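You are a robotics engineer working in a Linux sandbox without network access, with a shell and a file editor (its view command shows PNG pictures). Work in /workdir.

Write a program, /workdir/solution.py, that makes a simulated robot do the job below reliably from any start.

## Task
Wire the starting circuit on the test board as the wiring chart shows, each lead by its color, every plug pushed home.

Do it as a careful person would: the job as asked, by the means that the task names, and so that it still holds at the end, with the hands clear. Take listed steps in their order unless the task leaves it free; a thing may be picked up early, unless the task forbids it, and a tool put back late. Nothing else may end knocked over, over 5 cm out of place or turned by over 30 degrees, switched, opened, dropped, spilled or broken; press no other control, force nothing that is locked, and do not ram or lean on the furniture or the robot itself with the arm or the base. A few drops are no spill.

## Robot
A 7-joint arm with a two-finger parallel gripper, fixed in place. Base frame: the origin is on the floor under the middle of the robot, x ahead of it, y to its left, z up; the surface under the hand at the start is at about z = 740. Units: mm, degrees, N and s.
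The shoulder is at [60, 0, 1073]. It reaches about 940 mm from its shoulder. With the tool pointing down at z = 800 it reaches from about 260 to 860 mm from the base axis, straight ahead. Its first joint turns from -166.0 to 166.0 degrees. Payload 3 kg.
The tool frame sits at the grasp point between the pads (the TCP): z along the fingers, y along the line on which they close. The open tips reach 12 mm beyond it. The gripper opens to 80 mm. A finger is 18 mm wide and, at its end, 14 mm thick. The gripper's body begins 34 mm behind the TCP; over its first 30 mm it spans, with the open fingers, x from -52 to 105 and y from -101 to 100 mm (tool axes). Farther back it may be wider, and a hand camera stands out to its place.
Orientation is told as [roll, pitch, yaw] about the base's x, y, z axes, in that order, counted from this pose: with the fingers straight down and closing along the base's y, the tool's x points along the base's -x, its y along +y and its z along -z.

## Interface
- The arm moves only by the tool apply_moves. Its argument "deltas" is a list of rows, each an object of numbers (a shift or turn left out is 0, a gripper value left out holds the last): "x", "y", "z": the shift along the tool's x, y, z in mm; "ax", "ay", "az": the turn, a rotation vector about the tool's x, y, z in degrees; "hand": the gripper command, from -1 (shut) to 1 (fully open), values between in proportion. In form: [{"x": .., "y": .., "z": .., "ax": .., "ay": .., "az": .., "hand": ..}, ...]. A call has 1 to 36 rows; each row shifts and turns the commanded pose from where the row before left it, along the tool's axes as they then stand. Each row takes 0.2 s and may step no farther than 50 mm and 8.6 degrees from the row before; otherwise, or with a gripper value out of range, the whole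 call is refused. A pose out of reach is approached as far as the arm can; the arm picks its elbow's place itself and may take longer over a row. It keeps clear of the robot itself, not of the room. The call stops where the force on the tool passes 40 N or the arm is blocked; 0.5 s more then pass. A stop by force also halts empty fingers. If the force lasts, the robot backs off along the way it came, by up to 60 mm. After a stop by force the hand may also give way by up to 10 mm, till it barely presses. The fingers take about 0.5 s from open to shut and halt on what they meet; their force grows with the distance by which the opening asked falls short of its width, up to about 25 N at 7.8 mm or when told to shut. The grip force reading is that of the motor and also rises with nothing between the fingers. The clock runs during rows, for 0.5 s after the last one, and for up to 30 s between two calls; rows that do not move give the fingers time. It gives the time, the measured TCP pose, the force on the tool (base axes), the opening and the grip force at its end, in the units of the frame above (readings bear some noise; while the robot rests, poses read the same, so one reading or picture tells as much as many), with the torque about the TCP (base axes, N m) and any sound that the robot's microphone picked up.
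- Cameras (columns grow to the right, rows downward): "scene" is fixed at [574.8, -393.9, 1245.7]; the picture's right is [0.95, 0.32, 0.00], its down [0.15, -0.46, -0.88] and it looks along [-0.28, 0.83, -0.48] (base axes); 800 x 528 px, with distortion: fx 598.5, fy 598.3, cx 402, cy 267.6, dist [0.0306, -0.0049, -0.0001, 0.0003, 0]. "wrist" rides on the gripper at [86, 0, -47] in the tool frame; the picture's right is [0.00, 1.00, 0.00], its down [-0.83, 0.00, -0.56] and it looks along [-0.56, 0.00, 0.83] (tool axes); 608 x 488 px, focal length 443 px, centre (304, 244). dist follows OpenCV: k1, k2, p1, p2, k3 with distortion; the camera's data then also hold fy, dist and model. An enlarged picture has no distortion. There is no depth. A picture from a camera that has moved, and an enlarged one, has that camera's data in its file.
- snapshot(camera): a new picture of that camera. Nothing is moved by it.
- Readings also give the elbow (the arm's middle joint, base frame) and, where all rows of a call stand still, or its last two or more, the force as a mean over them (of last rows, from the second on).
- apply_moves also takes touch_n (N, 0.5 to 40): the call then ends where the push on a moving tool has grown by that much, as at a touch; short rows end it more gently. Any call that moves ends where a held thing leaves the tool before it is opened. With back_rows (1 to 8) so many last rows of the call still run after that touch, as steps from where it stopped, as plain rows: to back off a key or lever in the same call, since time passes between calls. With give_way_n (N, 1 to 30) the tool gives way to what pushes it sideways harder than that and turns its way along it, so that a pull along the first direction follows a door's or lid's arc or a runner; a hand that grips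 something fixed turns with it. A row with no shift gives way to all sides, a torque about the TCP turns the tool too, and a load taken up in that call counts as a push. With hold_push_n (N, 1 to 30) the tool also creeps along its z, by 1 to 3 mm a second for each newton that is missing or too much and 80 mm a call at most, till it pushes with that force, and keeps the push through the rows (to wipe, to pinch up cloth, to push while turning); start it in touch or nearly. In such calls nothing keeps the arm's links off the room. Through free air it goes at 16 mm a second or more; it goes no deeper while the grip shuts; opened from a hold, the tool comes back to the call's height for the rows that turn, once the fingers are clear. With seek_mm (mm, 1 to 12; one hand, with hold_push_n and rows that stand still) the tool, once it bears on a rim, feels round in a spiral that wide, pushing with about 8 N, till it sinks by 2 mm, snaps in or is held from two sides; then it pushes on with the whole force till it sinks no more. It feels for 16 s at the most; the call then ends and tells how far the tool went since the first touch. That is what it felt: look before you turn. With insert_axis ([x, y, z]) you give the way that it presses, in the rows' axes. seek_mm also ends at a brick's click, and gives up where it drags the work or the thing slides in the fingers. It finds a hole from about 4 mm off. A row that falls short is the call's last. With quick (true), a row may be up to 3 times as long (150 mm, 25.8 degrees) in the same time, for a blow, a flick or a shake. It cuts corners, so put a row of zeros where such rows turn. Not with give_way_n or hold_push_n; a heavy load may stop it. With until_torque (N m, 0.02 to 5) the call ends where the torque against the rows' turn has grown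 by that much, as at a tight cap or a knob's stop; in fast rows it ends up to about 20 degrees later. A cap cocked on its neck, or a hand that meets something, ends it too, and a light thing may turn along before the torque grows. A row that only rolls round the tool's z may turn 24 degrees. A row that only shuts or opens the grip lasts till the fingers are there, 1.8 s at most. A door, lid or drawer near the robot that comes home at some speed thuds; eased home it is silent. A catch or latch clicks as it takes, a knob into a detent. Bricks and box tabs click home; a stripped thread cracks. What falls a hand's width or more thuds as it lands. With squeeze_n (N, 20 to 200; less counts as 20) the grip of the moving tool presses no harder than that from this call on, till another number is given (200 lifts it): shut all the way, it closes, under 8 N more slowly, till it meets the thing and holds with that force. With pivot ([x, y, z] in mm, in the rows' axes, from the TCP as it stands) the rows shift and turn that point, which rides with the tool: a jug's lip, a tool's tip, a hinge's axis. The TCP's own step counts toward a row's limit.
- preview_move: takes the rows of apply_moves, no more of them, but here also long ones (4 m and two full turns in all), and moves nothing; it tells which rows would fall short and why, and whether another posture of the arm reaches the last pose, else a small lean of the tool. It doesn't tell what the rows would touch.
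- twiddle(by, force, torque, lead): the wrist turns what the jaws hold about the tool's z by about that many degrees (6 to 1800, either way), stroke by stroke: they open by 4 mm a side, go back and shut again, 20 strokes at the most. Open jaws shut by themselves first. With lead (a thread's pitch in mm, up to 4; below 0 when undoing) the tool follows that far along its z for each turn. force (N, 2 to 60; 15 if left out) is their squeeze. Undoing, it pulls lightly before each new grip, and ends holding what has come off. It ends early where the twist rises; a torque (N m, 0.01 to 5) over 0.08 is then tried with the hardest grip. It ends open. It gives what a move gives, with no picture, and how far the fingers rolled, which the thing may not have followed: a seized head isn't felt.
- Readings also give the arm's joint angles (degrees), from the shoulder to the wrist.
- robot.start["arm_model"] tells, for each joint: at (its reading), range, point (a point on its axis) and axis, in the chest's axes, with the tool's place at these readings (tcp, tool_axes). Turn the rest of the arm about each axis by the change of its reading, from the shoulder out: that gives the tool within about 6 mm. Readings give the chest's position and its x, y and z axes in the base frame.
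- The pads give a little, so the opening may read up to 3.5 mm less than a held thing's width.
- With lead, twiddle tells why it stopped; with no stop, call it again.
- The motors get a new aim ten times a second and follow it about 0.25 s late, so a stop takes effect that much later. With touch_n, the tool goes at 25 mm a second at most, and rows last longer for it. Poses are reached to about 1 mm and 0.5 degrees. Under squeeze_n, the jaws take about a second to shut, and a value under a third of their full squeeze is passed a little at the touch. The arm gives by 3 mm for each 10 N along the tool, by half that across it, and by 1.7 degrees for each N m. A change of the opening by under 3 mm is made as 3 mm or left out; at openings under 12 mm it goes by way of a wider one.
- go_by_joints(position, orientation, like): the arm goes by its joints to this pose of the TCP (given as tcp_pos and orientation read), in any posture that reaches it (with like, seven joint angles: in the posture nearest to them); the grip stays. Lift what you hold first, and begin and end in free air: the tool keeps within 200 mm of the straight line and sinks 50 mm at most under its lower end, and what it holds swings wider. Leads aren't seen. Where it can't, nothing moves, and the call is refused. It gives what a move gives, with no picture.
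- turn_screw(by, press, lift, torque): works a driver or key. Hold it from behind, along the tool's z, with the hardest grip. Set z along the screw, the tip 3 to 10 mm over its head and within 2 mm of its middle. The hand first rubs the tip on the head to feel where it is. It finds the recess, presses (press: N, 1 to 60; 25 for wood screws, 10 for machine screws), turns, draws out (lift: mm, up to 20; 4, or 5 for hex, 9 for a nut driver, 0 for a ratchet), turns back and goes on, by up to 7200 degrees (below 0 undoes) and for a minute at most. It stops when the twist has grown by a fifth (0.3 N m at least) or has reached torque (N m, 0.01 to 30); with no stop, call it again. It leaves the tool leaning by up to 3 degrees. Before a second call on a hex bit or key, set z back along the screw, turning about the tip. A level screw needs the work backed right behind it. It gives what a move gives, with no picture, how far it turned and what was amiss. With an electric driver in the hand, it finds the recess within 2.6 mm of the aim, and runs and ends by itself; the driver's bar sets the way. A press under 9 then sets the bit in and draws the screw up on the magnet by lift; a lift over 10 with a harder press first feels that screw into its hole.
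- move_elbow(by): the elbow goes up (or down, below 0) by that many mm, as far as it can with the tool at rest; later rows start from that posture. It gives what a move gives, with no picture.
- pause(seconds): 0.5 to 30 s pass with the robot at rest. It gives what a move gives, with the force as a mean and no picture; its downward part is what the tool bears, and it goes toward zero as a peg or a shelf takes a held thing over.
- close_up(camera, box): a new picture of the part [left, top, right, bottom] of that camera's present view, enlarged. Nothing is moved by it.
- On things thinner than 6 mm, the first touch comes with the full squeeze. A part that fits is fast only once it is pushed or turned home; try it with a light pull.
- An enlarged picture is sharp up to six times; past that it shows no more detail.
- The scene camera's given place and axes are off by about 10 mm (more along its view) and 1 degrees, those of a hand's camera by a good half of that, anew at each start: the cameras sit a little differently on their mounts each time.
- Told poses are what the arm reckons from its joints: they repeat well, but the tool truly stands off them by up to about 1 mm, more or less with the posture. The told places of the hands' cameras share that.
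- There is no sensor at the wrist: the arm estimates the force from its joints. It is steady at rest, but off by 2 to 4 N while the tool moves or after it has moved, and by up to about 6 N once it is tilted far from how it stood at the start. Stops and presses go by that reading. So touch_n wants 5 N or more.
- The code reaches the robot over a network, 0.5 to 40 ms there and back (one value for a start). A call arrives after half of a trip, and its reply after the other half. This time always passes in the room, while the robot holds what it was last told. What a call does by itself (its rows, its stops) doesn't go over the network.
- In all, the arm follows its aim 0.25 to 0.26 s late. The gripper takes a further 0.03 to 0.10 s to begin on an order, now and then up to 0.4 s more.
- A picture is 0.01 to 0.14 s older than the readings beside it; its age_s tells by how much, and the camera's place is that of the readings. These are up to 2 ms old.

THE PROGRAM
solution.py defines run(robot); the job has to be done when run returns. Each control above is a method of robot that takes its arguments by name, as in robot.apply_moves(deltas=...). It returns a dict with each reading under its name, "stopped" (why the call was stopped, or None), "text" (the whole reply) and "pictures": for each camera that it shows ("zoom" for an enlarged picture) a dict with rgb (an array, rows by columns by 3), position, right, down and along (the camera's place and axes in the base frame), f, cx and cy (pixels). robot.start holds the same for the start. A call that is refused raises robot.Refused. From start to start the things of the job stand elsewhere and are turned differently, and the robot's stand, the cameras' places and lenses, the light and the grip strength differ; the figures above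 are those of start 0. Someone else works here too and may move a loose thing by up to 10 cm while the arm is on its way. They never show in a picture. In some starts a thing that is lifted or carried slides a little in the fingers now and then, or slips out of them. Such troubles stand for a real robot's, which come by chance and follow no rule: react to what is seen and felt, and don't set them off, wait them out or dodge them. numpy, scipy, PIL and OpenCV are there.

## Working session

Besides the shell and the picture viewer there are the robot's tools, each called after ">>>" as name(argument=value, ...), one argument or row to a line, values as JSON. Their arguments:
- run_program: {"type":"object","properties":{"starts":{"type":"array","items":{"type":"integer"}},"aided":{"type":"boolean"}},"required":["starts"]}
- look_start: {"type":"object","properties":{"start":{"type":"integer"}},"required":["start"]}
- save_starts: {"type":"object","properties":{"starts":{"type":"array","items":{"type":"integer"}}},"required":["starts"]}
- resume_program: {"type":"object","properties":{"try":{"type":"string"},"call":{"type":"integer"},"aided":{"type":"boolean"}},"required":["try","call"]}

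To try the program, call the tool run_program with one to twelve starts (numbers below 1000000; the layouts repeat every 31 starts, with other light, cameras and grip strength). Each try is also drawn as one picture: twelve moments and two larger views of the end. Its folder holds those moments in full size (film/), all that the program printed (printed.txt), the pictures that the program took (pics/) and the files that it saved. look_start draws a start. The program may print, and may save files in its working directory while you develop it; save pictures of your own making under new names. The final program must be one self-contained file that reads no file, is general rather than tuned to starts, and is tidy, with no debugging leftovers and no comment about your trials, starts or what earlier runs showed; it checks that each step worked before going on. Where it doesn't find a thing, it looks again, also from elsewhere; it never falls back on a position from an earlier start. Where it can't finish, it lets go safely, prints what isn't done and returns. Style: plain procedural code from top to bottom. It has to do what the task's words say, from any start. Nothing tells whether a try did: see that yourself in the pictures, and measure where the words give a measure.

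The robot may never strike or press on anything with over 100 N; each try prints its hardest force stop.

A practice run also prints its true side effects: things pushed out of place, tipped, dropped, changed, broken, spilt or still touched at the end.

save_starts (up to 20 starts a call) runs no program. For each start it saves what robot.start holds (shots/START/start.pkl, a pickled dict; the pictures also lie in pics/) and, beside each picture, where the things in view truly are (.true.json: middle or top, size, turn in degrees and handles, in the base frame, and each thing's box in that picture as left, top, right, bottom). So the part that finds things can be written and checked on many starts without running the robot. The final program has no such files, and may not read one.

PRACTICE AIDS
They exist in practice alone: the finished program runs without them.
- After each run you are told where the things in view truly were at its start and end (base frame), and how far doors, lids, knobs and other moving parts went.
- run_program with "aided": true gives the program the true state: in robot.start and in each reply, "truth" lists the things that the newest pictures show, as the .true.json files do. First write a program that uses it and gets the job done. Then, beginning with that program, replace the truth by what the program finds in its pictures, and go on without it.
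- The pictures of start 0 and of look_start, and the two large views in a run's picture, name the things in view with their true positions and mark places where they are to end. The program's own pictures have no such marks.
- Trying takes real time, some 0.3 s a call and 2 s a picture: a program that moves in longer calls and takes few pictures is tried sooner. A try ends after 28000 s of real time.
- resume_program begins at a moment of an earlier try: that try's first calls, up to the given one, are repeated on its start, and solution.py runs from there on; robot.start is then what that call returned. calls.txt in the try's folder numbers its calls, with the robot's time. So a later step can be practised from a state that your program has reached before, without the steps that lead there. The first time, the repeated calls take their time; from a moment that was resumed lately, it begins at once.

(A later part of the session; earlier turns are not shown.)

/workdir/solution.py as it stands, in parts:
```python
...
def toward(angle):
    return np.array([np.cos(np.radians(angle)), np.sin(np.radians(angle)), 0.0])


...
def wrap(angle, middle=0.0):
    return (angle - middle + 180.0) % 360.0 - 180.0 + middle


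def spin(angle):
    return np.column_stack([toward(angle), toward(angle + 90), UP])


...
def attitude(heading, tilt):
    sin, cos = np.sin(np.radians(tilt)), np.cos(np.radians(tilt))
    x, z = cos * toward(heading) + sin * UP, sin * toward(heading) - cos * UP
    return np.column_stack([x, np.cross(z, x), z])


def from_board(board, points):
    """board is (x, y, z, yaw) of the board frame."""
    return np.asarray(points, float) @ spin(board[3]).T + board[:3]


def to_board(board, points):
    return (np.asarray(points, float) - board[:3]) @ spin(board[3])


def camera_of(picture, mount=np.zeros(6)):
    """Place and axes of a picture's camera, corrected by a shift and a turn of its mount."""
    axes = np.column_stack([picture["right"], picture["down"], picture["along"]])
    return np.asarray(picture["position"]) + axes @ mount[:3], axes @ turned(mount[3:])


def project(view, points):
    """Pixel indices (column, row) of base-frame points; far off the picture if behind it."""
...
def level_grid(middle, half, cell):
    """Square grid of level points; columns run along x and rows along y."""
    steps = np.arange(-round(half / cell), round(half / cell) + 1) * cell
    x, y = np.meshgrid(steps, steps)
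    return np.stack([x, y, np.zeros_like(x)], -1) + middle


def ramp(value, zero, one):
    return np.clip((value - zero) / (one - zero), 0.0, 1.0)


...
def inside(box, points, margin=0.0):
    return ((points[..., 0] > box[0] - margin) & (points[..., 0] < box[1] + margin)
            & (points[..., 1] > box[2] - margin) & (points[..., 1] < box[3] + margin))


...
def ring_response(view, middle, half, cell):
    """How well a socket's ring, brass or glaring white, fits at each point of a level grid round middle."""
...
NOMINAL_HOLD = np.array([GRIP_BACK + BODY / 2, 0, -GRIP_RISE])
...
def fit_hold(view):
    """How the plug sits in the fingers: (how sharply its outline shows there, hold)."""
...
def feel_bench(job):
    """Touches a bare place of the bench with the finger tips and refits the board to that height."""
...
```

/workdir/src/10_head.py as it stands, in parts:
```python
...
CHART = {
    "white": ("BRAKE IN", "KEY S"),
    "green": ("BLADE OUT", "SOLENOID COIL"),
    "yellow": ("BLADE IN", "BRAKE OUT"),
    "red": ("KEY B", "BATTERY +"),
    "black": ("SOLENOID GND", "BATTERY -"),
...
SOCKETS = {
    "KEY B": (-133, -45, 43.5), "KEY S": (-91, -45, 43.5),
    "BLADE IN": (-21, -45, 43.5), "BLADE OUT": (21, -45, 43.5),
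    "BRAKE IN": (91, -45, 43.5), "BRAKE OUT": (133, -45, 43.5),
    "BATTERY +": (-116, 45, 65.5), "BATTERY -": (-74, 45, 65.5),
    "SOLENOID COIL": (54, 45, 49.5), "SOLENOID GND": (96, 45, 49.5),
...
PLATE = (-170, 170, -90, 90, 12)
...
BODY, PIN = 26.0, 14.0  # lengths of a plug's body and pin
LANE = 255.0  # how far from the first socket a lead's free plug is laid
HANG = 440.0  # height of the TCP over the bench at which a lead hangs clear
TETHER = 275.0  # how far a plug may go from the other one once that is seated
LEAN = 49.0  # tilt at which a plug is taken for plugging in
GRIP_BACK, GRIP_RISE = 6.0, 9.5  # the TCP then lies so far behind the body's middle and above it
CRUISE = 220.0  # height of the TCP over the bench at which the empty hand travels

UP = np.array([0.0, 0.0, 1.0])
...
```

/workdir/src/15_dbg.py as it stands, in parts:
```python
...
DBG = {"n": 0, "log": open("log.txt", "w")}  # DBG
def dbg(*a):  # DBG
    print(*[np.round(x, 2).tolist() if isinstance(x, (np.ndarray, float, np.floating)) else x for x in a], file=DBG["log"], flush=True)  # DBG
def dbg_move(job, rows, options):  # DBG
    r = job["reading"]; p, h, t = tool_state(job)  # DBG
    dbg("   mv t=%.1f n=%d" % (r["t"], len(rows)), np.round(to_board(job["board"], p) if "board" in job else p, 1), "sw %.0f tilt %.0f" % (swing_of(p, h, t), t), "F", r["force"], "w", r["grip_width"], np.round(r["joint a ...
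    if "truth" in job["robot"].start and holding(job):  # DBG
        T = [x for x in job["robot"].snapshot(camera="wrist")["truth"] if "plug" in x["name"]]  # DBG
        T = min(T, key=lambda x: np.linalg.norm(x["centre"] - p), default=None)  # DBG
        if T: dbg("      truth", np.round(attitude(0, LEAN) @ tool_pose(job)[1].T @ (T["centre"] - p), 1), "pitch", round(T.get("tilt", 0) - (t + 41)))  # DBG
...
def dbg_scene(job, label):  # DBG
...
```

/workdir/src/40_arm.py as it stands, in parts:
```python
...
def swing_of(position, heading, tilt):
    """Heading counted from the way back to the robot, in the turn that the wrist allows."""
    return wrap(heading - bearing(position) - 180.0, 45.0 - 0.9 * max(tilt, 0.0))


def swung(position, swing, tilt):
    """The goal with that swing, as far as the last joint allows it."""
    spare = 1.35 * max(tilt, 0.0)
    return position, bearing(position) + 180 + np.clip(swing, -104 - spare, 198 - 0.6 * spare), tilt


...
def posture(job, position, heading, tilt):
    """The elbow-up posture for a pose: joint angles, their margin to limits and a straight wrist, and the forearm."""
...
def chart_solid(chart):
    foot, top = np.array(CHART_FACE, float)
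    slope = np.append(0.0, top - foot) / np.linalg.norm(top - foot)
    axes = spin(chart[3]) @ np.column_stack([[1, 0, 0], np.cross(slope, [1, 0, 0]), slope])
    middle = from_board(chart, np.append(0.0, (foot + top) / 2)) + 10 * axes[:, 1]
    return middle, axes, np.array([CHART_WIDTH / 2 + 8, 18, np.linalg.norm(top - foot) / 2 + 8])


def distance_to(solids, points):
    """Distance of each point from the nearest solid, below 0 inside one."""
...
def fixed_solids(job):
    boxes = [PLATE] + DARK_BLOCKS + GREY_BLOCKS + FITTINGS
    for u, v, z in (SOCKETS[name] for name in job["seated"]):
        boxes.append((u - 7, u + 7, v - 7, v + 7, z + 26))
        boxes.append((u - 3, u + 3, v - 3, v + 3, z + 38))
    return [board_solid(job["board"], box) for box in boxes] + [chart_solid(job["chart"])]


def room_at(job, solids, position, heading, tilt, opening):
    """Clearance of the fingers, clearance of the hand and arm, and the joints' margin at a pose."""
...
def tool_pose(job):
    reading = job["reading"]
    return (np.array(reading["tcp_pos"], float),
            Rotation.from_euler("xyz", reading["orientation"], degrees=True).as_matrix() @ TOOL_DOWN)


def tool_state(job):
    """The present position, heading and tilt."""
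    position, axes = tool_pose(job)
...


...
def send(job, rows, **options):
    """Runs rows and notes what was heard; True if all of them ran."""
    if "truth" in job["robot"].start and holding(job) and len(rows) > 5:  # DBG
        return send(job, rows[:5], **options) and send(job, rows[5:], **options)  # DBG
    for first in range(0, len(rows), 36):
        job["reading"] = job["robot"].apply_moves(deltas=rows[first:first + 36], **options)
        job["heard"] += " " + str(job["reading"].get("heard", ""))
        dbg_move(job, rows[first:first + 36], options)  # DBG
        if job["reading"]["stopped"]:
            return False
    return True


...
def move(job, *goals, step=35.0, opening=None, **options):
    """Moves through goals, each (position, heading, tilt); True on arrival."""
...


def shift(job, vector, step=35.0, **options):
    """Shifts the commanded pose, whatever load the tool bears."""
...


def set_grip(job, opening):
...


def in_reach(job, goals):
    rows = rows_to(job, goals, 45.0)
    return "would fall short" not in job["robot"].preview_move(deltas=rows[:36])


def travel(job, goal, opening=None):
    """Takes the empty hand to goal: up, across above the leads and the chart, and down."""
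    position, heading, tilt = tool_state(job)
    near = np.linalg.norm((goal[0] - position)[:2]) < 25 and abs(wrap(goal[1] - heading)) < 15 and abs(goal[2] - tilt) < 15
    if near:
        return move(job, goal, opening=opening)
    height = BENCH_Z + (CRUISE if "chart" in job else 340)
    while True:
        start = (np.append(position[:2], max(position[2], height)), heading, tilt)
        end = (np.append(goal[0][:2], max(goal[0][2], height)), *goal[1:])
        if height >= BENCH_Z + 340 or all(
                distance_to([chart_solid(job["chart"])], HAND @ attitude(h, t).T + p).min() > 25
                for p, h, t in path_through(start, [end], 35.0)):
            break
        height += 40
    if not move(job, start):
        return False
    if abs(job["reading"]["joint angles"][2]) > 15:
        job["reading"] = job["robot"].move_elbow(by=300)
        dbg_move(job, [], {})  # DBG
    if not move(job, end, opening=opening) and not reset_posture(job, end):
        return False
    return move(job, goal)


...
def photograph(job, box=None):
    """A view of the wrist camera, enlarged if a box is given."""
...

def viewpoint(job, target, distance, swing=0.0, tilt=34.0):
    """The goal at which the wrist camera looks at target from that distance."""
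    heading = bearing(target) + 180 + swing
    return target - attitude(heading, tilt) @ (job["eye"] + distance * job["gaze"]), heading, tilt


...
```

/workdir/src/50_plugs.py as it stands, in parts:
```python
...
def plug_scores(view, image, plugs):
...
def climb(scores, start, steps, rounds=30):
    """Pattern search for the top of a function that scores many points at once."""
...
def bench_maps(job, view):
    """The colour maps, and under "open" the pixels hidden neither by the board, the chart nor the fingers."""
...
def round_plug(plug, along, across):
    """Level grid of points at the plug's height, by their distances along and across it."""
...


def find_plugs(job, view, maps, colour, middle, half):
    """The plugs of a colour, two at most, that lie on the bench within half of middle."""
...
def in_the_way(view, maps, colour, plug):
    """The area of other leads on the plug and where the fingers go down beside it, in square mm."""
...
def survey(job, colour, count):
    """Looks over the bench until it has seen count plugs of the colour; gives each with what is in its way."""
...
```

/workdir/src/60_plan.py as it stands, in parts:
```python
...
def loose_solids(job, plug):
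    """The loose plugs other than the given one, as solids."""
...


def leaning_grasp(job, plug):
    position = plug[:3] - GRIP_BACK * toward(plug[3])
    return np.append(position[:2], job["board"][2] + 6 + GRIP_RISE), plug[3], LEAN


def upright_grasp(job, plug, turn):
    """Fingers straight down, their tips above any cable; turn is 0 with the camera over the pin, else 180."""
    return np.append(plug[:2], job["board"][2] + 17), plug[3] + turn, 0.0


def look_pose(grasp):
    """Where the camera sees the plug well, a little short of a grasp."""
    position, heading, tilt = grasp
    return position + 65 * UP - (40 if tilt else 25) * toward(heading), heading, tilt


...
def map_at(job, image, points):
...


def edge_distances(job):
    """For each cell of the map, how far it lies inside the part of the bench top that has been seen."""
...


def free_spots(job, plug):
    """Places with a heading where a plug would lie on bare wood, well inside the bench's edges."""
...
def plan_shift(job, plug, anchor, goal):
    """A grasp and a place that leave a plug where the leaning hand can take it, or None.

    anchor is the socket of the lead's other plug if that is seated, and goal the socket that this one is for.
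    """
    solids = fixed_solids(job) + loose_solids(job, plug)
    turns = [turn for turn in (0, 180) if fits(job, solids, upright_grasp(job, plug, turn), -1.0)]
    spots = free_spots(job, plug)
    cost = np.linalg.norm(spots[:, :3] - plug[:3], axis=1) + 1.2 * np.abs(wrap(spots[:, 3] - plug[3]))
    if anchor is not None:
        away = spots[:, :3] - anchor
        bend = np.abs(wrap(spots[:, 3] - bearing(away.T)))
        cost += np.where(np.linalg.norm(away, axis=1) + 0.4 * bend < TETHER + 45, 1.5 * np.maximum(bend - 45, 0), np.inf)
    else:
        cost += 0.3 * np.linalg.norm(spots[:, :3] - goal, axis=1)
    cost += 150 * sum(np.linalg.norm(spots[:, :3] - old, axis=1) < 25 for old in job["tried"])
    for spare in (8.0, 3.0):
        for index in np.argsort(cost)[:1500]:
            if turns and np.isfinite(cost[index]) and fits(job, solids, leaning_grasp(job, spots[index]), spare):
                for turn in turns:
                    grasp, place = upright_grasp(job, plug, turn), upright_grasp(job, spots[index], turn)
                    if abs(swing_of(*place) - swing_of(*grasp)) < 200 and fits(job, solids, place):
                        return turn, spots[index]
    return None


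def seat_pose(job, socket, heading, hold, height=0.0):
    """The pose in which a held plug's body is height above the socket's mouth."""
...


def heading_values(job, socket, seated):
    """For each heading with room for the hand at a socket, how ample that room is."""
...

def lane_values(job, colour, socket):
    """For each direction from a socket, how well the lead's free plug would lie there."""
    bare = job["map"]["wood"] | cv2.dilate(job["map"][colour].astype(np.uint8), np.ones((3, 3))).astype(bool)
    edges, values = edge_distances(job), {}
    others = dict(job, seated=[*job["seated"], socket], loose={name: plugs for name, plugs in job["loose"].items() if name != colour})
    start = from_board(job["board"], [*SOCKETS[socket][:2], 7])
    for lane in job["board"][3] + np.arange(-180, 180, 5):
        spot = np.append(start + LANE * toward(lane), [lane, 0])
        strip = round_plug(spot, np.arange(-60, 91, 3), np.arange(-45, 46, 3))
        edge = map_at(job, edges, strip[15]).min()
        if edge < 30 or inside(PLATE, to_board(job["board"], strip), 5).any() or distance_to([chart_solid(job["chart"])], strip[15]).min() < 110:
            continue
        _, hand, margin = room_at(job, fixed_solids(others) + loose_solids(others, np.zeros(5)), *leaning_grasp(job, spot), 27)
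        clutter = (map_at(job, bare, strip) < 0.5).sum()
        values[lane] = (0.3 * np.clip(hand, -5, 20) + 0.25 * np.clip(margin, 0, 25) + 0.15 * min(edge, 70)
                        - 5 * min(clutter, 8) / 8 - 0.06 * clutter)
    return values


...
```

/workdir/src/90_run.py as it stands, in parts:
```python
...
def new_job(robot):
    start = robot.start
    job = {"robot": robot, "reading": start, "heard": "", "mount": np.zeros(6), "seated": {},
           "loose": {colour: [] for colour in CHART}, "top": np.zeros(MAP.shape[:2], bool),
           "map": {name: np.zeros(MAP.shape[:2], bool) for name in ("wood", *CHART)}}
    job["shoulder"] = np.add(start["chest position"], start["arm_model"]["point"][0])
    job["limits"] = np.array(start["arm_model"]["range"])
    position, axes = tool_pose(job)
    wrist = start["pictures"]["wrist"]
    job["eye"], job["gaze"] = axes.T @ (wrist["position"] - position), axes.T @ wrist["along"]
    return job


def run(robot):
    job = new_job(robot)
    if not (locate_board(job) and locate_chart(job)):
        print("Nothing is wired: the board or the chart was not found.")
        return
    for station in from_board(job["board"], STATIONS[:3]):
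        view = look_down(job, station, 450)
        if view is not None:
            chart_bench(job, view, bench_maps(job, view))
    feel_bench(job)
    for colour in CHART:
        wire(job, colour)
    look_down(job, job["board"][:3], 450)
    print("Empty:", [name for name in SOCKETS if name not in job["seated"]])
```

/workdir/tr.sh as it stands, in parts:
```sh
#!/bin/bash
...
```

View /workdir/tmp/m1.png

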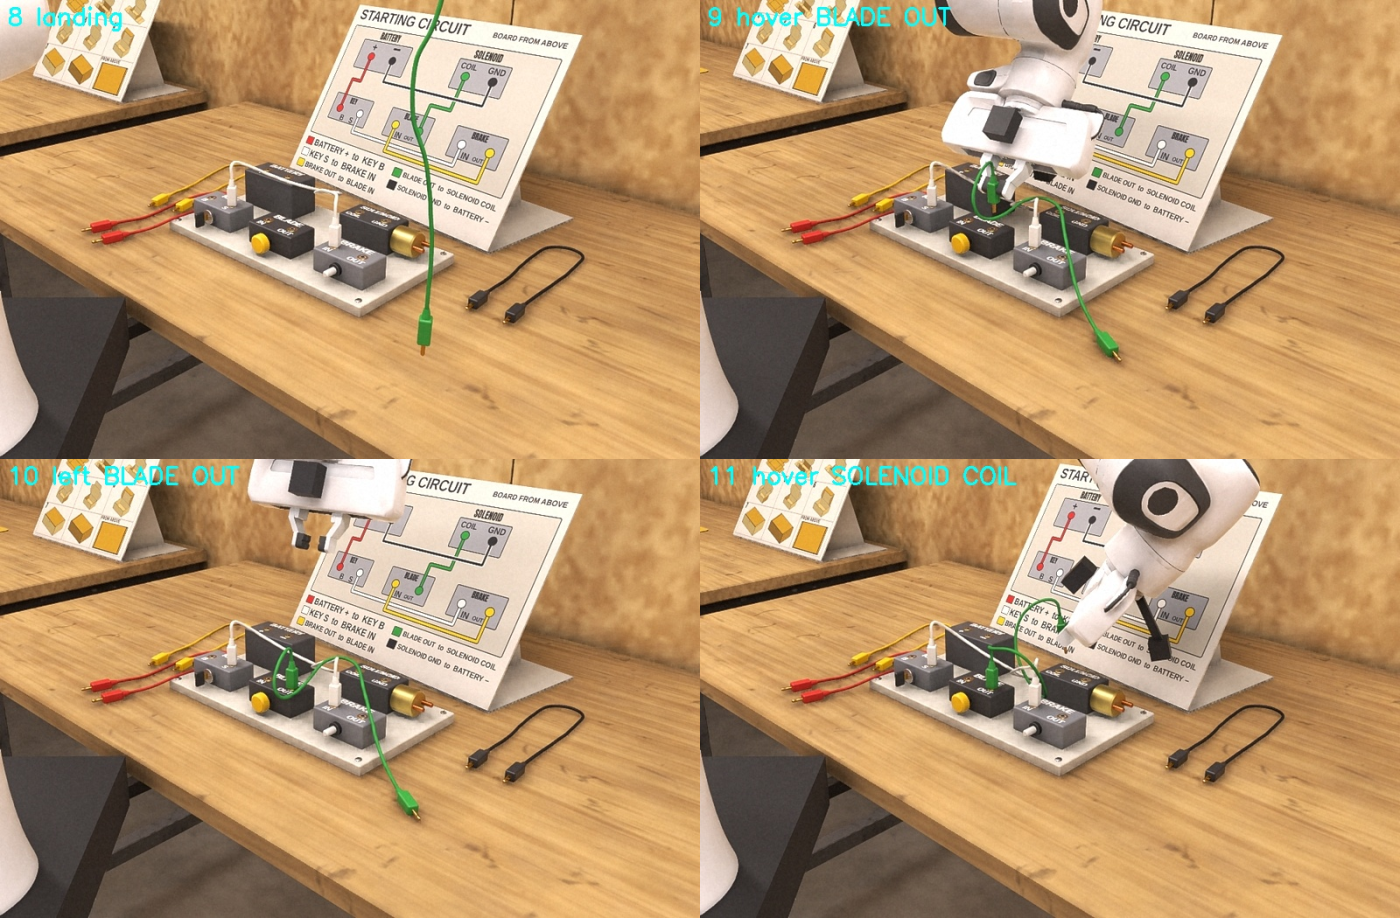

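```bash
cd /workdir
python - <<'E'
p='src/50_plugs.py'; s=open(p).read()
s+='''

def fit_plug(job, views, maps, colour, plug):
    """A plug's pose from two close views, which also tell its height and rise: (score, plug)."""
    images = [np.minimum(m["black"] + m["white"], 1) if colour in ("black", "white") else m[colour] for m in maps]
    fits = [climb(lambda plugs: np.mean([plug_scores(view, image, plugs) for view, image in zip(views, images)], axis=0),
                  np.append(plug[:3] + (views[-1]["eye"] - plug[:3]) * lift / (views[-1]["eye"][2] - plug[2]), [plug[3], rise]),
                  [0.8, 0.8, 1.5, 3, 5]) for lift, rise in ((0, 0), (4, -15), (6, 0))]
    return max(fits, key=lambda fit: fit[0])
'''
open(p,'w').write(s)
E
cat > src/70_act.py <<'E'

# ---------------------------------------------------------------- taking and laying down

def raised(goal, height):
    return goal[0] + height * UP, *goal[1:]


def holding(job):
    return 8.5 < job["reading"]["grip_width"] < 14.5


def settle(job, goal):
    """Moves to goal and takes out what is left of the arm's error."""
    arrived = move(job, goal, step=10)
    for _ in range(2):
        if arrived and np.linalg.norm(goal[0] - tool_pose(job)[0]) > 0.5:
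            arrived = move(job, goal)
    return arrived


def look_closely(job, colour, plug, pose, opening):
    """Measures a plug from pose and from a place beside it; None if it no longer lies there."""
    side = max((-55, 55), key=lambda side: min(room_at(job, fixed_solids(job), pose[0] + side * toward(pose[1] + 90), *pose[1:], opening)))
    if not travel(job, (pose[0] + side * toward(pose[1] + 90) + 20 * UP, *pose[1:]), opening=opening):
        return None
    views = [photograph(job)]
    if not move(job, pose):
        return None
    views.append(photograph(job))
    maps = [bench_maps(job, view) for view in views]
    near = [seen for seen in find_plugs(job, views[1], maps[1], colour, plug, 30)
            if np.linalg.norm(seen[:3] - plug[:3]) < 14 and abs(wrap(seen[3] - plug[3])) < 20]
    if not near:
        dbg("take: not seen")  # DBG
        return None
    score, fitted = fit_plug(job, views, maps, colour, near[0])
    dbg("   close", score, to_board(job["board"], fitted[:3]), wrap(fitted[3] - job["board"][3]), "rise", fitted[4], "way", in_the_way(views[1], maps[1], colour, near[0]))  # DBG
    if "truth" in job["robot"].start:  # DBG
        T = min((x for x in job["robot"].snapshot(camera="wrist")["truth"] if "plug" in x["name"]), key=lambda x: np.linalg.norm(x["centre"] - fitted[:3]))  # DBG
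        dbg("   true ", (T["centre"] - fitted[:3]) @ spin(fitted[3]), T["centre"][2], T.get("tilt"), T.get("foot_top_z"))  # DBG
    return fitted if score > 0.7 and (abs(fitted[4]) > 3 or fitted[2] > near[0][2] + 1.5) else near[0]


def take(job, colour, plug, turn=None):
    """Grips a plug, leaning or else upright with the given turn; gives the grasp, or None."""
    def grasp_for(plug):
        return leaning_grasp(job, plug) if turn is None else upright_grasp(job, plug, turn)

    opening = 27 if turn is None else 22
    found = look_closely(job, colour, plug, look_pose(grasp_for(plug)), opening)
    if found is None:
        return None
    grasp = grasp_for(found)
    if move(job, raised(grasp, 22)) and move(job, raised(grasp, 5), step=6) and settle(job, grasp):
        set_grip(job, 0)
        if holding(job):
            job["loose"][colour] = [other for other in job["loose"][colour] if np.linalg.norm(other[:3] - plug[:3]) > 8]
            return grasp
        set_grip(job, opening)
    dbg("take: missed", job["reading"]["grip_width"])  # DBG
    shift(job, 40 * UP)
    return None


def put_down(job, place):
    """Lowers the held plug to place, or until it bears, and lets go."""
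    if move(job, raised(place, 12), step=15):
        move(job, raised(place, 0.5), step=3, touch_n=8)
    set_grip(job, 24)
    shift(job, 50 * UP, step=15)


def shift_plug(job, colour, plug, turn, spot):
    """Lays a plug at another spot of the bench."""
    job["tried"].append(spot[:3])
    start, place = take(job, colour, plug, turn), upright_grasp(job, spot, turn)
    if start is not None:
        line = to_board(job["board"], np.linspace(start[0], place[0], 30))
        height = 130 if inside(PLATE, line, 45).any() else 35
        move(job, raised(start, height), raised(place, height), step=20)
        put_down(job, place)
        job["loose"][colour].append(spot)


def hang(job):
    """Lifts the held plug till its whole lead hangs clear."""
    position, heading, tilt = tool_state(job)
    swing = swing_of(position, heading, tilt)
    top = np.append(position[:2], job["board"][2] + HANG) - 40 * np.sign(tilt) * toward(heading)
    top[:2] *= min(1.0, 620 / np.linalg.norm(top[:2]))
    return move(job, (position + 50 * UP, heading, tilt), swung(top - (HANG - 250) * UP, swing, 0.2 * tilt), swung(top, swing, 0), step=25)


def lay_lead(job, hover, lane):
    """Lands the hanging plug in a lane and goes on to hover."""
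    if not move(job, landing_pose(job, hover, lane), step=22):
        return False
    raise_elbow(job)
    job["reading"] = job["robot"].pause(seconds=1.5)
    return move(job, (np.append(hover[0][:2], job["board"][2] + 170), hover[1], -10), raised(hover, 20), hover, step=15)


def arch(grasp, anchor, hover):
    """Goals from a grasp to above hover, high over the lead's seated plug so that the cable clears the board."""
    root, out = anchor + 40 * UP, (grasp[0] - anchor) * [1, 1, 0]
    radius, swing = TETHER - 35, swing_of(*grasp)
    top = np.append(hover[0][:2], root[2] + np.sqrt(radius ** 2 - np.linalg.norm((hover[0] - anchor)[:2]) ** 2))
    return [(grasp[0] + 30 * UP - 0.05 * out, *grasp[1:]), swung(root + radius * 0.707 * (out / np.linalg.norm(out) + UP), swing, 15),
            swung(root + radius * UP, swing, 0), (top, hover[1], 0)]


# ---------------------------------------------------------------- plugging in

IN_HAND = [244, 278, 404, 438]


def push_home(job, socket, heading, hold):
    """Feels for the hole, each miss ruling out the places near it, and pushes the plug in until it snaps."""
    home = seat_pose(job, socket, heading, hold)
    along, across = np.meshgrid(np.arange(-9, 6.1, 0.25), np.arange(-3.5, 3.6, 0.25))
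    holes = home[0] + along[..., None] * toward(heading) + across[..., None] * toward(heading + 90)
    belief = np.exp(-0.5 * ((along + 0.9) / np.where(along < -0.9, 2.6, 1.7)) ** 2 - 0.5 * (across / 0.8) ** 2)

    def depth():
        return home[0][2] + PIN - tool_pose(job)[0][2]

    for _ in range(9):
        aim = holes.reshape(-1, 3)[cv2.GaussianBlur(belief, (0, 0), 3.5).argmax()]
        if not settle(job, (aim + (PIN + 2.5) * UP, *home[1:])) or not holding(job):
            return False
        job["heard"], pushed = "", 0.0
        for push, needed in ((4.0 - depth(), 1.7), (4.0, 4.0), (PIN - 4, PIN - 8), (2.5, PIN - 4), (2.5, PIN)):
            pushed += push
            free = shift(job, -push * UP, step=2)
            if "snap" in job["heard"] or not free or depth() < needed:
                break
        dbg("probe", socket, (tool_pose(job)[0] - home[0]) @ spin(heading), "pushed", pushed, job["heard"], job["reading"]["force"])  # DBG
        if "snap" in job["heard"]:
            shift(job, max(0.0, pushed - 2.5 - depth() - 1) * UP, step=3)
            return True
        entered, miss = depth() > 4, np.linalg.norm((holes - tool_pose(job)[0])[..., :2], axis=2)
        shift(job, (pushed if free else depth() + 3) * UP, step=5)
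        if entered:
            return False
        belief = cv2.GaussianBlur(belief * (0.03 + ramp(miss, 1.0, 2.0)), (0, 0), 1.0)
    return False


def ring_offset(job, socket, heading):
    """How far to the hand's left the wrist camera sees a socket's ring from where it is reckoned to be."""
    mouth = from_board(job["board"], SOCKETS[socket])
    middle = project(wrist_view(job), mouth)
    view = photograph(job, [*(middle - 75), *(middle + 75)])
    response = ring_response(view, mouth, 5, 0.25)
    weight = np.maximum(response - 0.9 * response.max(), 0)
    dbg("ring", response.max(), (np.tensordot(weight, level_grid(np.zeros(3), 5, 0.25), 2) / (weight.sum() + 1e-9)) @ spin(heading))  # DBG
    return 0.0


def insert(job, socket, heading):
    """From above a socket, sees how the plug sits in the fingers and pushes it home."""
    for _ in range(2):
        score, hold = fit_hold(photograph(job, IN_HAND))
        dbg("hold", score, hold)  # DBG
        dbg_scene(job, "hover " + socket)  # DBG
        if score < 0.55 or not holding(job):
            return False
        ring_offset(job, socket, heading)
        if push_home(job, socket, heading, hold):
            job["seated"][socket] = heading
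            return True
        if not move(job, seat_pose(job, socket, heading, NOMINAL_HOLD, HOVER), step=10):
            return False
    return False


def let_go(job):
    """Opens and draws the hand out from under the cable."""
    set_grip(job, 23)
    shift(job, -60 * tool_pose(job)[1][:, 2], step=10)
    position, heading, _ = tool_state(job)
    move(job, (np.append(position[:2], job["board"][2] + CRUISE), heading, -20), step=25)
    dbg_scene(job, "let go")  # DBG


def lay_aside(job, colour, near):
    """Lays a lead that is held by one plug out on the freest part of the bench."""
    spots = free_spots(job, np.zeros(5))
    solids = fixed_solids(job) + loose_solids(job, np.zeros(5))
    tails = spots[:, :3] - 170 * np.array([toward(heading) for heading in spots[:, 3]]).reshape(-1, 3)
    cost = np.linalg.norm(spots[:, :3] - near, axis=1) + 1000 * (map_at(job, edge_distances(job), tails)[0] < 60) \
        + 500 * inside(PLATE, to_board(job["board"], tails), 60)
    for index in np.argsort(cost)[:1500]:
        place = leaning_grasp(job, spots[index])
        landing = swung(np.append(tails[index, :2], job["board"][2] + HANG), swing_of(*place), 0)
        if fits(job, solids, place, 8) and posture(job, *landing)[1] > 5:
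            hang(job) and move(job, landing, raised(place, 120), step=18)
            put_down(job, raised(place, 3))
            job["loose"][colour] = [spots[index]]
            return
    set_grip(job, 24)


def seat_first(job, colour, plan):
    """Plugs in the held plug of a lead that is free at its other end, and leaves that end in its lane."""
    socket, heading, lane = plan
    dbg("plan", socket, heading - job["board"][3], lane - job["board"][3])  # DBG
    spot = lane_spot(job, socket, lane, LANE)
    job["loose"][colour] = [spot]
    if hang(job) and lay_lead(job, seat_pose(job, socket, heading, NOMINAL_HOLD, HOVER), lane) and insert(job, socket, heading):
        let_go(job)
    elif holding(job):
        lay_aside(job, colour, spot[:3])


def seat_second(job, colour, plug, anchor):
    """Plugs in the free plug of a lead whose other plug is seated; if that fails, lays it back."""
    socket = next(name for name in CHART[colour] if name != anchor)
    values = heading_values(job, socket, job["seated"])
    grasp = take(job, colour, plug) if values else None
    if grasp is None:
        return
    heading = max(values, key=values.get)
    dbg("plan", socket, heading - job["board"][3], values[heading])  # DBG
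    hover = seat_pose(job, socket, heading, NOMINAL_HOLD, HOVER)
    way = arch(grasp, from_board(job["board"], SOCKETS[anchor]), hover)
    over = move(job, *way, step=22)
    if over:
        raise_elbow(job)
    if over and move(job, raised(hover, 45), hover, step=22) and insert(job, socket, heading):
        let_go(job)
    elif holding(job):
        move(job, *([raised(hover, 45), *way[::-1]] if over else way[:1]), step=22)
        put_down(job, raised(grasp, 2))
        job["loose"][colour] = [plug]


def unplug(job, socket):
    """Pulls a seated plug out, gripped as it was put in; True if the hand then holds it."""
    seat = seat_pose(job, socket, job["seated"][socket], NOMINAL_HOLD)
    behind = seat[0] - 60 * attitude(*seat[1:])[:, 2], *seat[1:]
    if travel(job, behind, opening=27) and move(job, seat, step=8):
        set_grip(job, 0)
        if holding(job) and shift(job, HOVER * UP, step=4) and holding(job):
            del job["seated"][socket]
            return True
    let_go(job)
    return False


def wire(job, colour):
    """Plugs in both ends of a lead."""
    job["tried"], stalled = [], 0
    for _ in range(12):
        empty = [name for name in CHART[colour] if name not in job["seated"]]
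        if not empty:
            return
        anchor = next((name for name in CHART[colour] if name not in empty), None)
        goal = from_board(job["board"], SOCKETS[empty[0]])
        seen = sorted(survey(job, colour, len(empty)), key=lambda sight: np.linalg.norm(sight[0][:3] - goal))
        dbg("== wire", colour, empty, [way for _, way in seen], "t", job["reading"]["t"])  # DBG
        ready = [plug for plug, blocked in seen if blocked < 15
                 and fits(job, fixed_solids(job) + loose_solids(job, plug), leaning_grasp(job, plug))]
        plans = (plan_shift(job, plug, anchor, goal) for plug, _ in seen)
        stalled = stalled + 1 if anchor else 0
        if anchor and (stalled > 4 or not seen):
            stalled = 0
            dbg("unplug", anchor)  # DBG
            if unplug(job, anchor):
                job["failed"].append((anchor, job["lane"]))
                seat_first(job, colour, plan_lead(job, colour))
        elif ready and anchor:
            seat_second(job, colour, ready[0], anchor)
        elif ready:
            plan = plan_lead(job, colour)
            if plan and take(job, colour, ready[0]):
                seat_first(job, colour, plan)
        else:
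            plan = next(filter(None, plans), None)
            dbg("shift", plan and (plan[1], to_board(job["board"], plan[2][:3]).round().tolist(), round(wrap(plan[2][3] - job["board"][3]))))  # DBG
            if plan:
                shift_plug(job, colour, *plan)
            elif anchor:
                stalled = 4
            else:
                return

E
python - <<'E'
p='/workdir/src/70_act.py'; s=open(p).read()
s=s.replace('''    job["loose"][colour] = [spot]
    if hang(job)''','''    job["loose"][colour], job["lane"] = [spot], lane
    if hang(job)''')
open(p,'w').write(s)
p='/workdir/src/60_plan.py'; s=open(p).read()
old=s[s.index('def leaning_grasp'):s.index('def look_pose')]
new='''def leaning_grasp(job, plug):
    """The hand leans over the cable, as far as the bench lets it and no farther than the plug's rise asks."""
    tilt = LEAN + min(plug[4], 0.0)
    position = plug[:3] - UP + attitude(plug[3], tilt) @ attitude(0, LEAN).T @ [-GRIP_BACK, 0, GRIP_RISE]
    return np.append(position[:2], max(position[2], job["board"][2] + 6 + GRIP_RISE)), plug[3], tilt


def upright_grasp(job, plug, turn):
    """Fingers straight down, their tips above any cable; turn is 0 with the camera over the pin, else 180."""
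    return np.append(plug[:2], max(plug[2] + 9, job["board"][2] + 17)), plug[3] + turn, 0.0


'''
s=s.replace(old,new)
s=s.replace('''    """A grasp and a place that leave a plug where the leaning hand can take it, or None.''','''    """The plug, the hand's turn and a spot where the leaning hand could take it, or None.''')
s=s.replace('''        away = spots[:, :3] - anchor
''','''        away = spots[:, :3] - from_board(job["board"], SOCKETS[anchor])
''')
s=s.replace('return turn, spots[index]','return plug, turn, spots[index]')
old=s[s.index('def lane_values'):]
new='''def lane_spot(job, socket, lane, distance):
    return np.append(from_board(job["board"], [*SOCKETS[socket][:2], 7]) + distance * toward(lane), [lane, 0])


def landing_pose(job, hover, lane):
    """Where the hand is when the hanging plug is over the far end of its lane."""
    return np.append(hover[0][:2], job["board"][2] + HANG) + (LANE + 45) * toward(lane) + 60 * toward(hover[1]), hover[1], 0.0


def lane_values(job, colour, socket):
    """For each direction from a socket, how well the lead's free plug would lie there."""
    bare = job["map"]["wood"] | cv2.dilate(job["map"][colour].astype(np.uint8), np.ones((3, 3))).astype(bool)
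    edges, values = edge_distances(job), {}
    others = dict(job, seated=[*job["seated"], socket], loose={name: plugs for name, plugs in job["loose"].items() if name != colour})
    solids = fixed_solids(others) + loose_solids(others, np.zeros(5))
    standing = from_board(job["board"], np.reshape([SOCKETS[name] for name in job["seated"]], (-1, 3)))
    for lane in job["board"][3] + np.arange(-180, 180, 5):
        strip = round_plug(lane_spot(job, socket, lane, LANE), np.arange(-60, 91, 3), np.arange(-45, 46, 3))
        edge = map_at(job, edges, strip[15]).min()
        if edge < 30 or inside(PLATE, to_board(job["board"], strip), 5).any() or distance_to([chart_solid(job["chart"])], strip[15]).min() < 110:
            continue
        _, hand, margin = np.mean([np.clip(room_at(job, solids, *leaning_grasp(job, lane_spot(job, socket, lane, LANE + off)), 27), -5, 20)
                                   for off in (-30, 0, 20)], axis=0)
        clutter = (map_at(job, bare, strip) < 0.5).sum()
        along, across, _ = ((standing - lane_spot(job, socket, lane, 0)[:3]) @ spin(lane)).T
        failed = sum(name == socket and abs(wrap(lane - old)) < 25 for name, old in job["failed"])
        values[lane] = (0.4 * hand + 0.25 * margin + 0.15 * min(edge, 70) - 5 * min(clutter, 8) / 8 - 0.06 * clutter
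                        - 4 * (ramp(np.abs(across), 45, 15) * (along > 0)).sum() - 10 * failed)
    return values


def plan_lead(job, colour):
    """The socket to fill first, the hand's heading there and the lane for the free plug, or None."""
    options = []
    for first, second in (CHART[colour], CHART[colour][::-1]):
        later = max(heading_values(job, second, [*job["seated"], first]).values(), default=-99)
        lanes = lane_values(job, colour, first)
        for heading, room in heading_values(job, first, job["seated"]).items():
            options += [(value + min(room, 13) + 0.2 * room + min(later, 12) + 0.12 * min(abs(wrap(heading - lane)), 90), first, heading, lane)
                        for lane, value in lanes.items()]
    return next(((socket, heading, lane) for _, socket, heading, lane in sorted(options, reverse=True)
                 if posture(job, *landing_pose(job, seat_pose(job, socket, heading, NOMINAL_HOLD), lane))[1] > 5), None)

'''
s=s.replace(old,new)
open(p,'w').write(s)
p='/workdir/src/40_arm.py'; s=open(p).read()
s=s.replace('''    if abs(job["reading"]["joint angles"][2]) > 15:
        job["reading"] = job["robot"].move_elbow(by=300)
        dbg_move(job, [], {})  # DBG
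''','''    raise_elbow(job)
''')
old=s[s.index('def in_reach'):s.index('def travel')]
s=s.replace(old,'''def raise_elbow(job):
    if abs(job["reading"]["joint angles"][2]) > 15:
        job["reading"] = job["robot"].move_elbow(by=300)
        dbg_move(job, [], {})  # DBG


''')
s=s.replace('''def viewpoint(''','''def wrist_view(job):
    """The wrist camera's geometry at the present pose, without a picture."""
    position, axes = tool_pose(job)
    return dict(job["lens"], eye=position + axes @ job["eye"], axes=axes @ job["optics"])


def viewpoint(''')
s=s.replace('job["gaze"]','job["optics"][:, 2]')
s=s.replace('''    if "truth" in job["robot"].start and holding(job) and len(rows) > 5:  # DBG
        return send(job, rows[:5], **options) and send(job, rows[5:], **options)  # DBG
''','')
open(p,'w').write(s)
p='/workdir/src/90_run.py'; s=open(p).read()
s=s.replace('''    job["eye"], job["gaze"] = axes.T @ (wrist["position"] - position), axes.T @ wrist["along"]
''','''    job["eye"], job["optics"] = axes.T @ (wrist["position"] - position), axes.T @ camera_of(wrist)[1]
    job["lens"] = {key: wrist[key] for key in ("f", "cx", "cy")}
''').replace('    feel_bench(job)\n','').replace('"seated": {},','"seated": {}, "failed": [],')
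open(p,'w').write(s)
p='/workdir/src/10_head.py'; s=open(p).read()
s=s.replace('CRUISE = 220.0','HOVER = 40.0  # height of a plug\'s body over its socket before it is put in\nCRUISE = 220.0')
open(p,'w').write(s)
p='/workdir/src/15_dbg.py'; s=open(p).read()
s=s.replace('''    if "truth" in job["robot"].start and holding(job):  # DBG''','''    if "truth" in job["robot"].start and holding(job) and len(rows) > 5:  # DBG''')
open(p,'w').write(s)
E
cat src/*.py > solution.py; python -c "import solution"; rm -f log.txt
```

```text
(no output)
```

>>> run_program(
  starts=[2,3,4],
  aided=true,
)

```text
start 2: the program ran to its end; ended at 724 s after 609 calls; force stops 0; side effects: none; picture: runs/020_start2/film.png
truly, at the start (base frame, mm): red jumper lead middle [197.0, 455.0, 751.0]; red bullet plug middle [84.0, 403.0, 746.0], turned -57.0 degrees; red bullet plug middle [108.0, 366.0, 746.0], turned -57.0 degrees; white jumper lead middle [644.0, 136.0, 743.0]; white bullet plug middle [545.0, 55.0, 746.0], turned -41.0 degrees; white bullet plug middle [579.0, 26.0, 746.0], turned -41.0 degrees; yellow jumper lead middle [230.0, 599.0, 743.0]; yellow bullet plug middle [151.0, 498.0, 746.0], turned -28.0 degrees; yellow bullet plug middle [190.0, 477.0, 746.0], turned -28.0 degrees; green jumper lead middle [61.0, 634.0, 743.0]; green bullet plug middle [-31.0, 545.0, 746.0], turned -36.0 degrees; green bullet plug middle [4.0, 519.0, 746.0], turned -36.0 degrees; black jumper lead middle [653.0, 272.0, 743.0]; black bullet plug middle [553.0, 193.0, 746.0], turned -42.0 degrees; black bullet plug middle [586.0, 163.0, 746.0], turned -42.0 degrees
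truly, at the end (base frame, mm): red jumper lead middle [288.0, 367.0, 839.0]; red bullet plug middle [243.0, 416.0, 791.0], turned 154.0 degrees; red bullet plug middle [318.0, 468.0, 813.0], turned -105.0 degrees; white jumper lead middle [364.0, 363.0, 813.0]; white bullet plug middle [401.0, 258.0, 791.0], turned -24.0 degrees; white bullet plug middle [272.0, 387.0, 791.0], turned 84.0 degrees; yellow jumper lead middle [332.0, 281.0, 821.0]; yellow bullet plug middle [430.0, 229.0, 791.0], turned 95.0 degrees; yellow bullet plug middle [321.0, 337.0, 791.0], turned -49.0 degrees; green jumper lead middle [335.0, 324.0, 805.0]; green bullet plug middle [351.0, 308.0, 791.0], turned 145.0 degrees; green bullet plug middle [438.0, 348.0, 797.0], turned 85.0 degrees; black jumper lead middle [365.0, 382.0, 829.0]; black bullet plug middle [348.0, 439.0, 813.0], turned -2.0 degrees; black bullet plug middle [468.0, 318.0, 797.0], turned 80.0 degrees; wiring chart middle [552.0, 548.0, 873.0], turned -53.0 degrees
Empty: []

start 3: the program ran to its end; ended at 816 s after 694 calls; force stops 0; side effects: none; picture: runs/020_start3/film.png
truly, at the start (base frame, mm): red jumper lead middle [127.0, 642.0, 743.0]; red bullet plug middle [22.0, 569.0, 746.0], turned -45.0 degrees; red bullet plug middle [53.0, 538.0, 746.0], turned -45.0 degrees; white jumper lead middle [549.0, 168.0, 743.0]; white bullet plug middle [430.0, 121.0, 746.0], turned -59.0 degrees; white bullet plug middle [453.0, 84.0, 746.0], turned -59.0 degrees; yellow jumper lead middle [231.0, 586.0, 743.0]; yellow bullet plug middle [113.0, 537.0, 746.0], turned -58.0 degrees; yellow bullet plug middle [136.0, 500.0, 746.0], turned -58.0 degrees; green jumper lead middle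 [201.0, 737.0, 743.0]; green bullet plug middle [79.0, 709.0, 746.0], turned -73.0 degrees; green bullet plug middle [92.0, 667.0, 746.0], turned -73.0 degrees; black jumper lead middle [443.0, 225.0, 743.0]; black bullet plug middle [340.0, 215.0, 746.0], turned -10.0 degrees; black bullet plug middle [384.0, 207.0, 746.0], turned -10.0 degrees
truly, at the end (base frame, mm): red jumper lead middle [262.0, 465.0, 906.0]; red bullet plug middle [318.0, 539.0, 813.0], turned -101.0 degrees; red bullet plug middle [242.0, 487.0, 791.0], turned 154.0 degrees; white jumper lead middle [366.0, 436.0, 815.0]; white bullet plug middle [401.0, 329.0, 791.0], turned -24.0 degrees; white bullet plug middle [272.0, 458.0, 791.0], turned 91.0 degrees; yellow jumper lead middle [419.0, 410.0, 828.0]; yellow bullet plug middle [322.0, 408.0, 791.0], turned -51.0 degrees; yellow bullet plug middle [431.0, 299.0, 791.0], turned -15.0 degrees; green jumper lead middle [334.0, 405.0, 805.0]; green bullet plug middle [351.0, 378.0, 791.0], turned 55.0 degrees; green bullet plug middle [438.0, 419.0, 797.0], turned 98.0 degrees; black jumper lead middle [404.0, 425.0, 844.0]; black bullet plug middle [348.0, 509.0, 812.0], turned -95.0 degrees; black bullet plug middle [468.0, 389.0, 797.0], turned 105.0 degrees; wiring chart middle [497.0, 669.0, 873.0], turned -46.0 degrees
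Empty: []

start 4: the program ran to its end; ended at 951 s after 834 calls; force stops 1, the hardest at 40 N; side effects: none; picture: runs/020_start4/film.png
truly, at the start (base frame, mm): red jumper lead middle [271.0, 618.0, 743.0]; red bullet plug middle [204.0, 509.0, 746.0], turned -21.0 degrees; red bullet plug middle [246.0, 494.0, 746.0], turned -24.0 degrees; white jumper lead middle [802.0, 85.0, 743.0]; white bullet plug middle [682.0, 41.0, 746.0], turned -60.0 degrees; white bullet plug middle [705.0, 3.0, 746.0], turned -60.0 degrees; yellow jumper lead middle [243.0, 491.0, 743.0]; yellow bullet plug middle [170.0, 387.0, 746.0], turned -25.0 degrees; yellow bullet plug middle [210.0, 368.0, 746.0], turned -25.0 degrees; green jumper lead middle [90.0, 573.0, 743.0]; green bullet plug middle [17.0, 469.0, 746.0], turned -25.0 degrees; green bullet plug middle [57.0, 450.0, 746.0], turned -25.0 degrees; black jumper lead middle [715.0, 205.0, 743.0]; black bullet plug middle [600.0, 150.0, 746.0], turned -54.0 degrees; black bullet plug middle [626.0, 114.0, 746.0], turned -54.0 degrees; wiring chart middle [620.0, 525.0, 873.0], turned -54.0 degrees
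truly, at the end (base frame, mm): red jumper lead middle [360.0, 299.0, 874.0]; red bullet plug middle [389.0, 397.0, 813.0], turned -45.0 degrees; red bullet plug middle [313.0, 346.0, 791.0], turned 154.0 degrees; white jumper lead middle [439.0, 290.0, 808.0]; white bullet plug middle [472.0, 187.0, 791.0], turned -24.0 degrees; white bullet plug middle [343.0, 316.0, 791.0], turned 68.0 degrees; yellow jumper lead middle [447.0, 240.0, 811.0]; yellow bullet plug middle [393.0, 267.0, 791.0], turned 41.0 degrees; yellow bullet plug middle [501.0, 158.0, 791.0], turned 156.0 degrees; green jumper lead middle [451.0, 207.0, 804.0]; green bullet plug middle [422.0, 237.0, 791.0], turned 147.0 degrees; green bullet plug middle [509.0, 277.0, 797.0], turned 101.0 degrees; black jumper lead middle [718.0, 204.0, 743.0]; black bullet plug middle [608.0, 143.0, 746.0], turned -50.0 degrees; black bullet plug middle [618.0, 129.0, 746.0], turned -64.0 degrees; wiring chart middle [620.0, 525.0, 873.0], turned -54.0 degrees
Empty: ['BATTERY -', 'SOLENOID GND']
```

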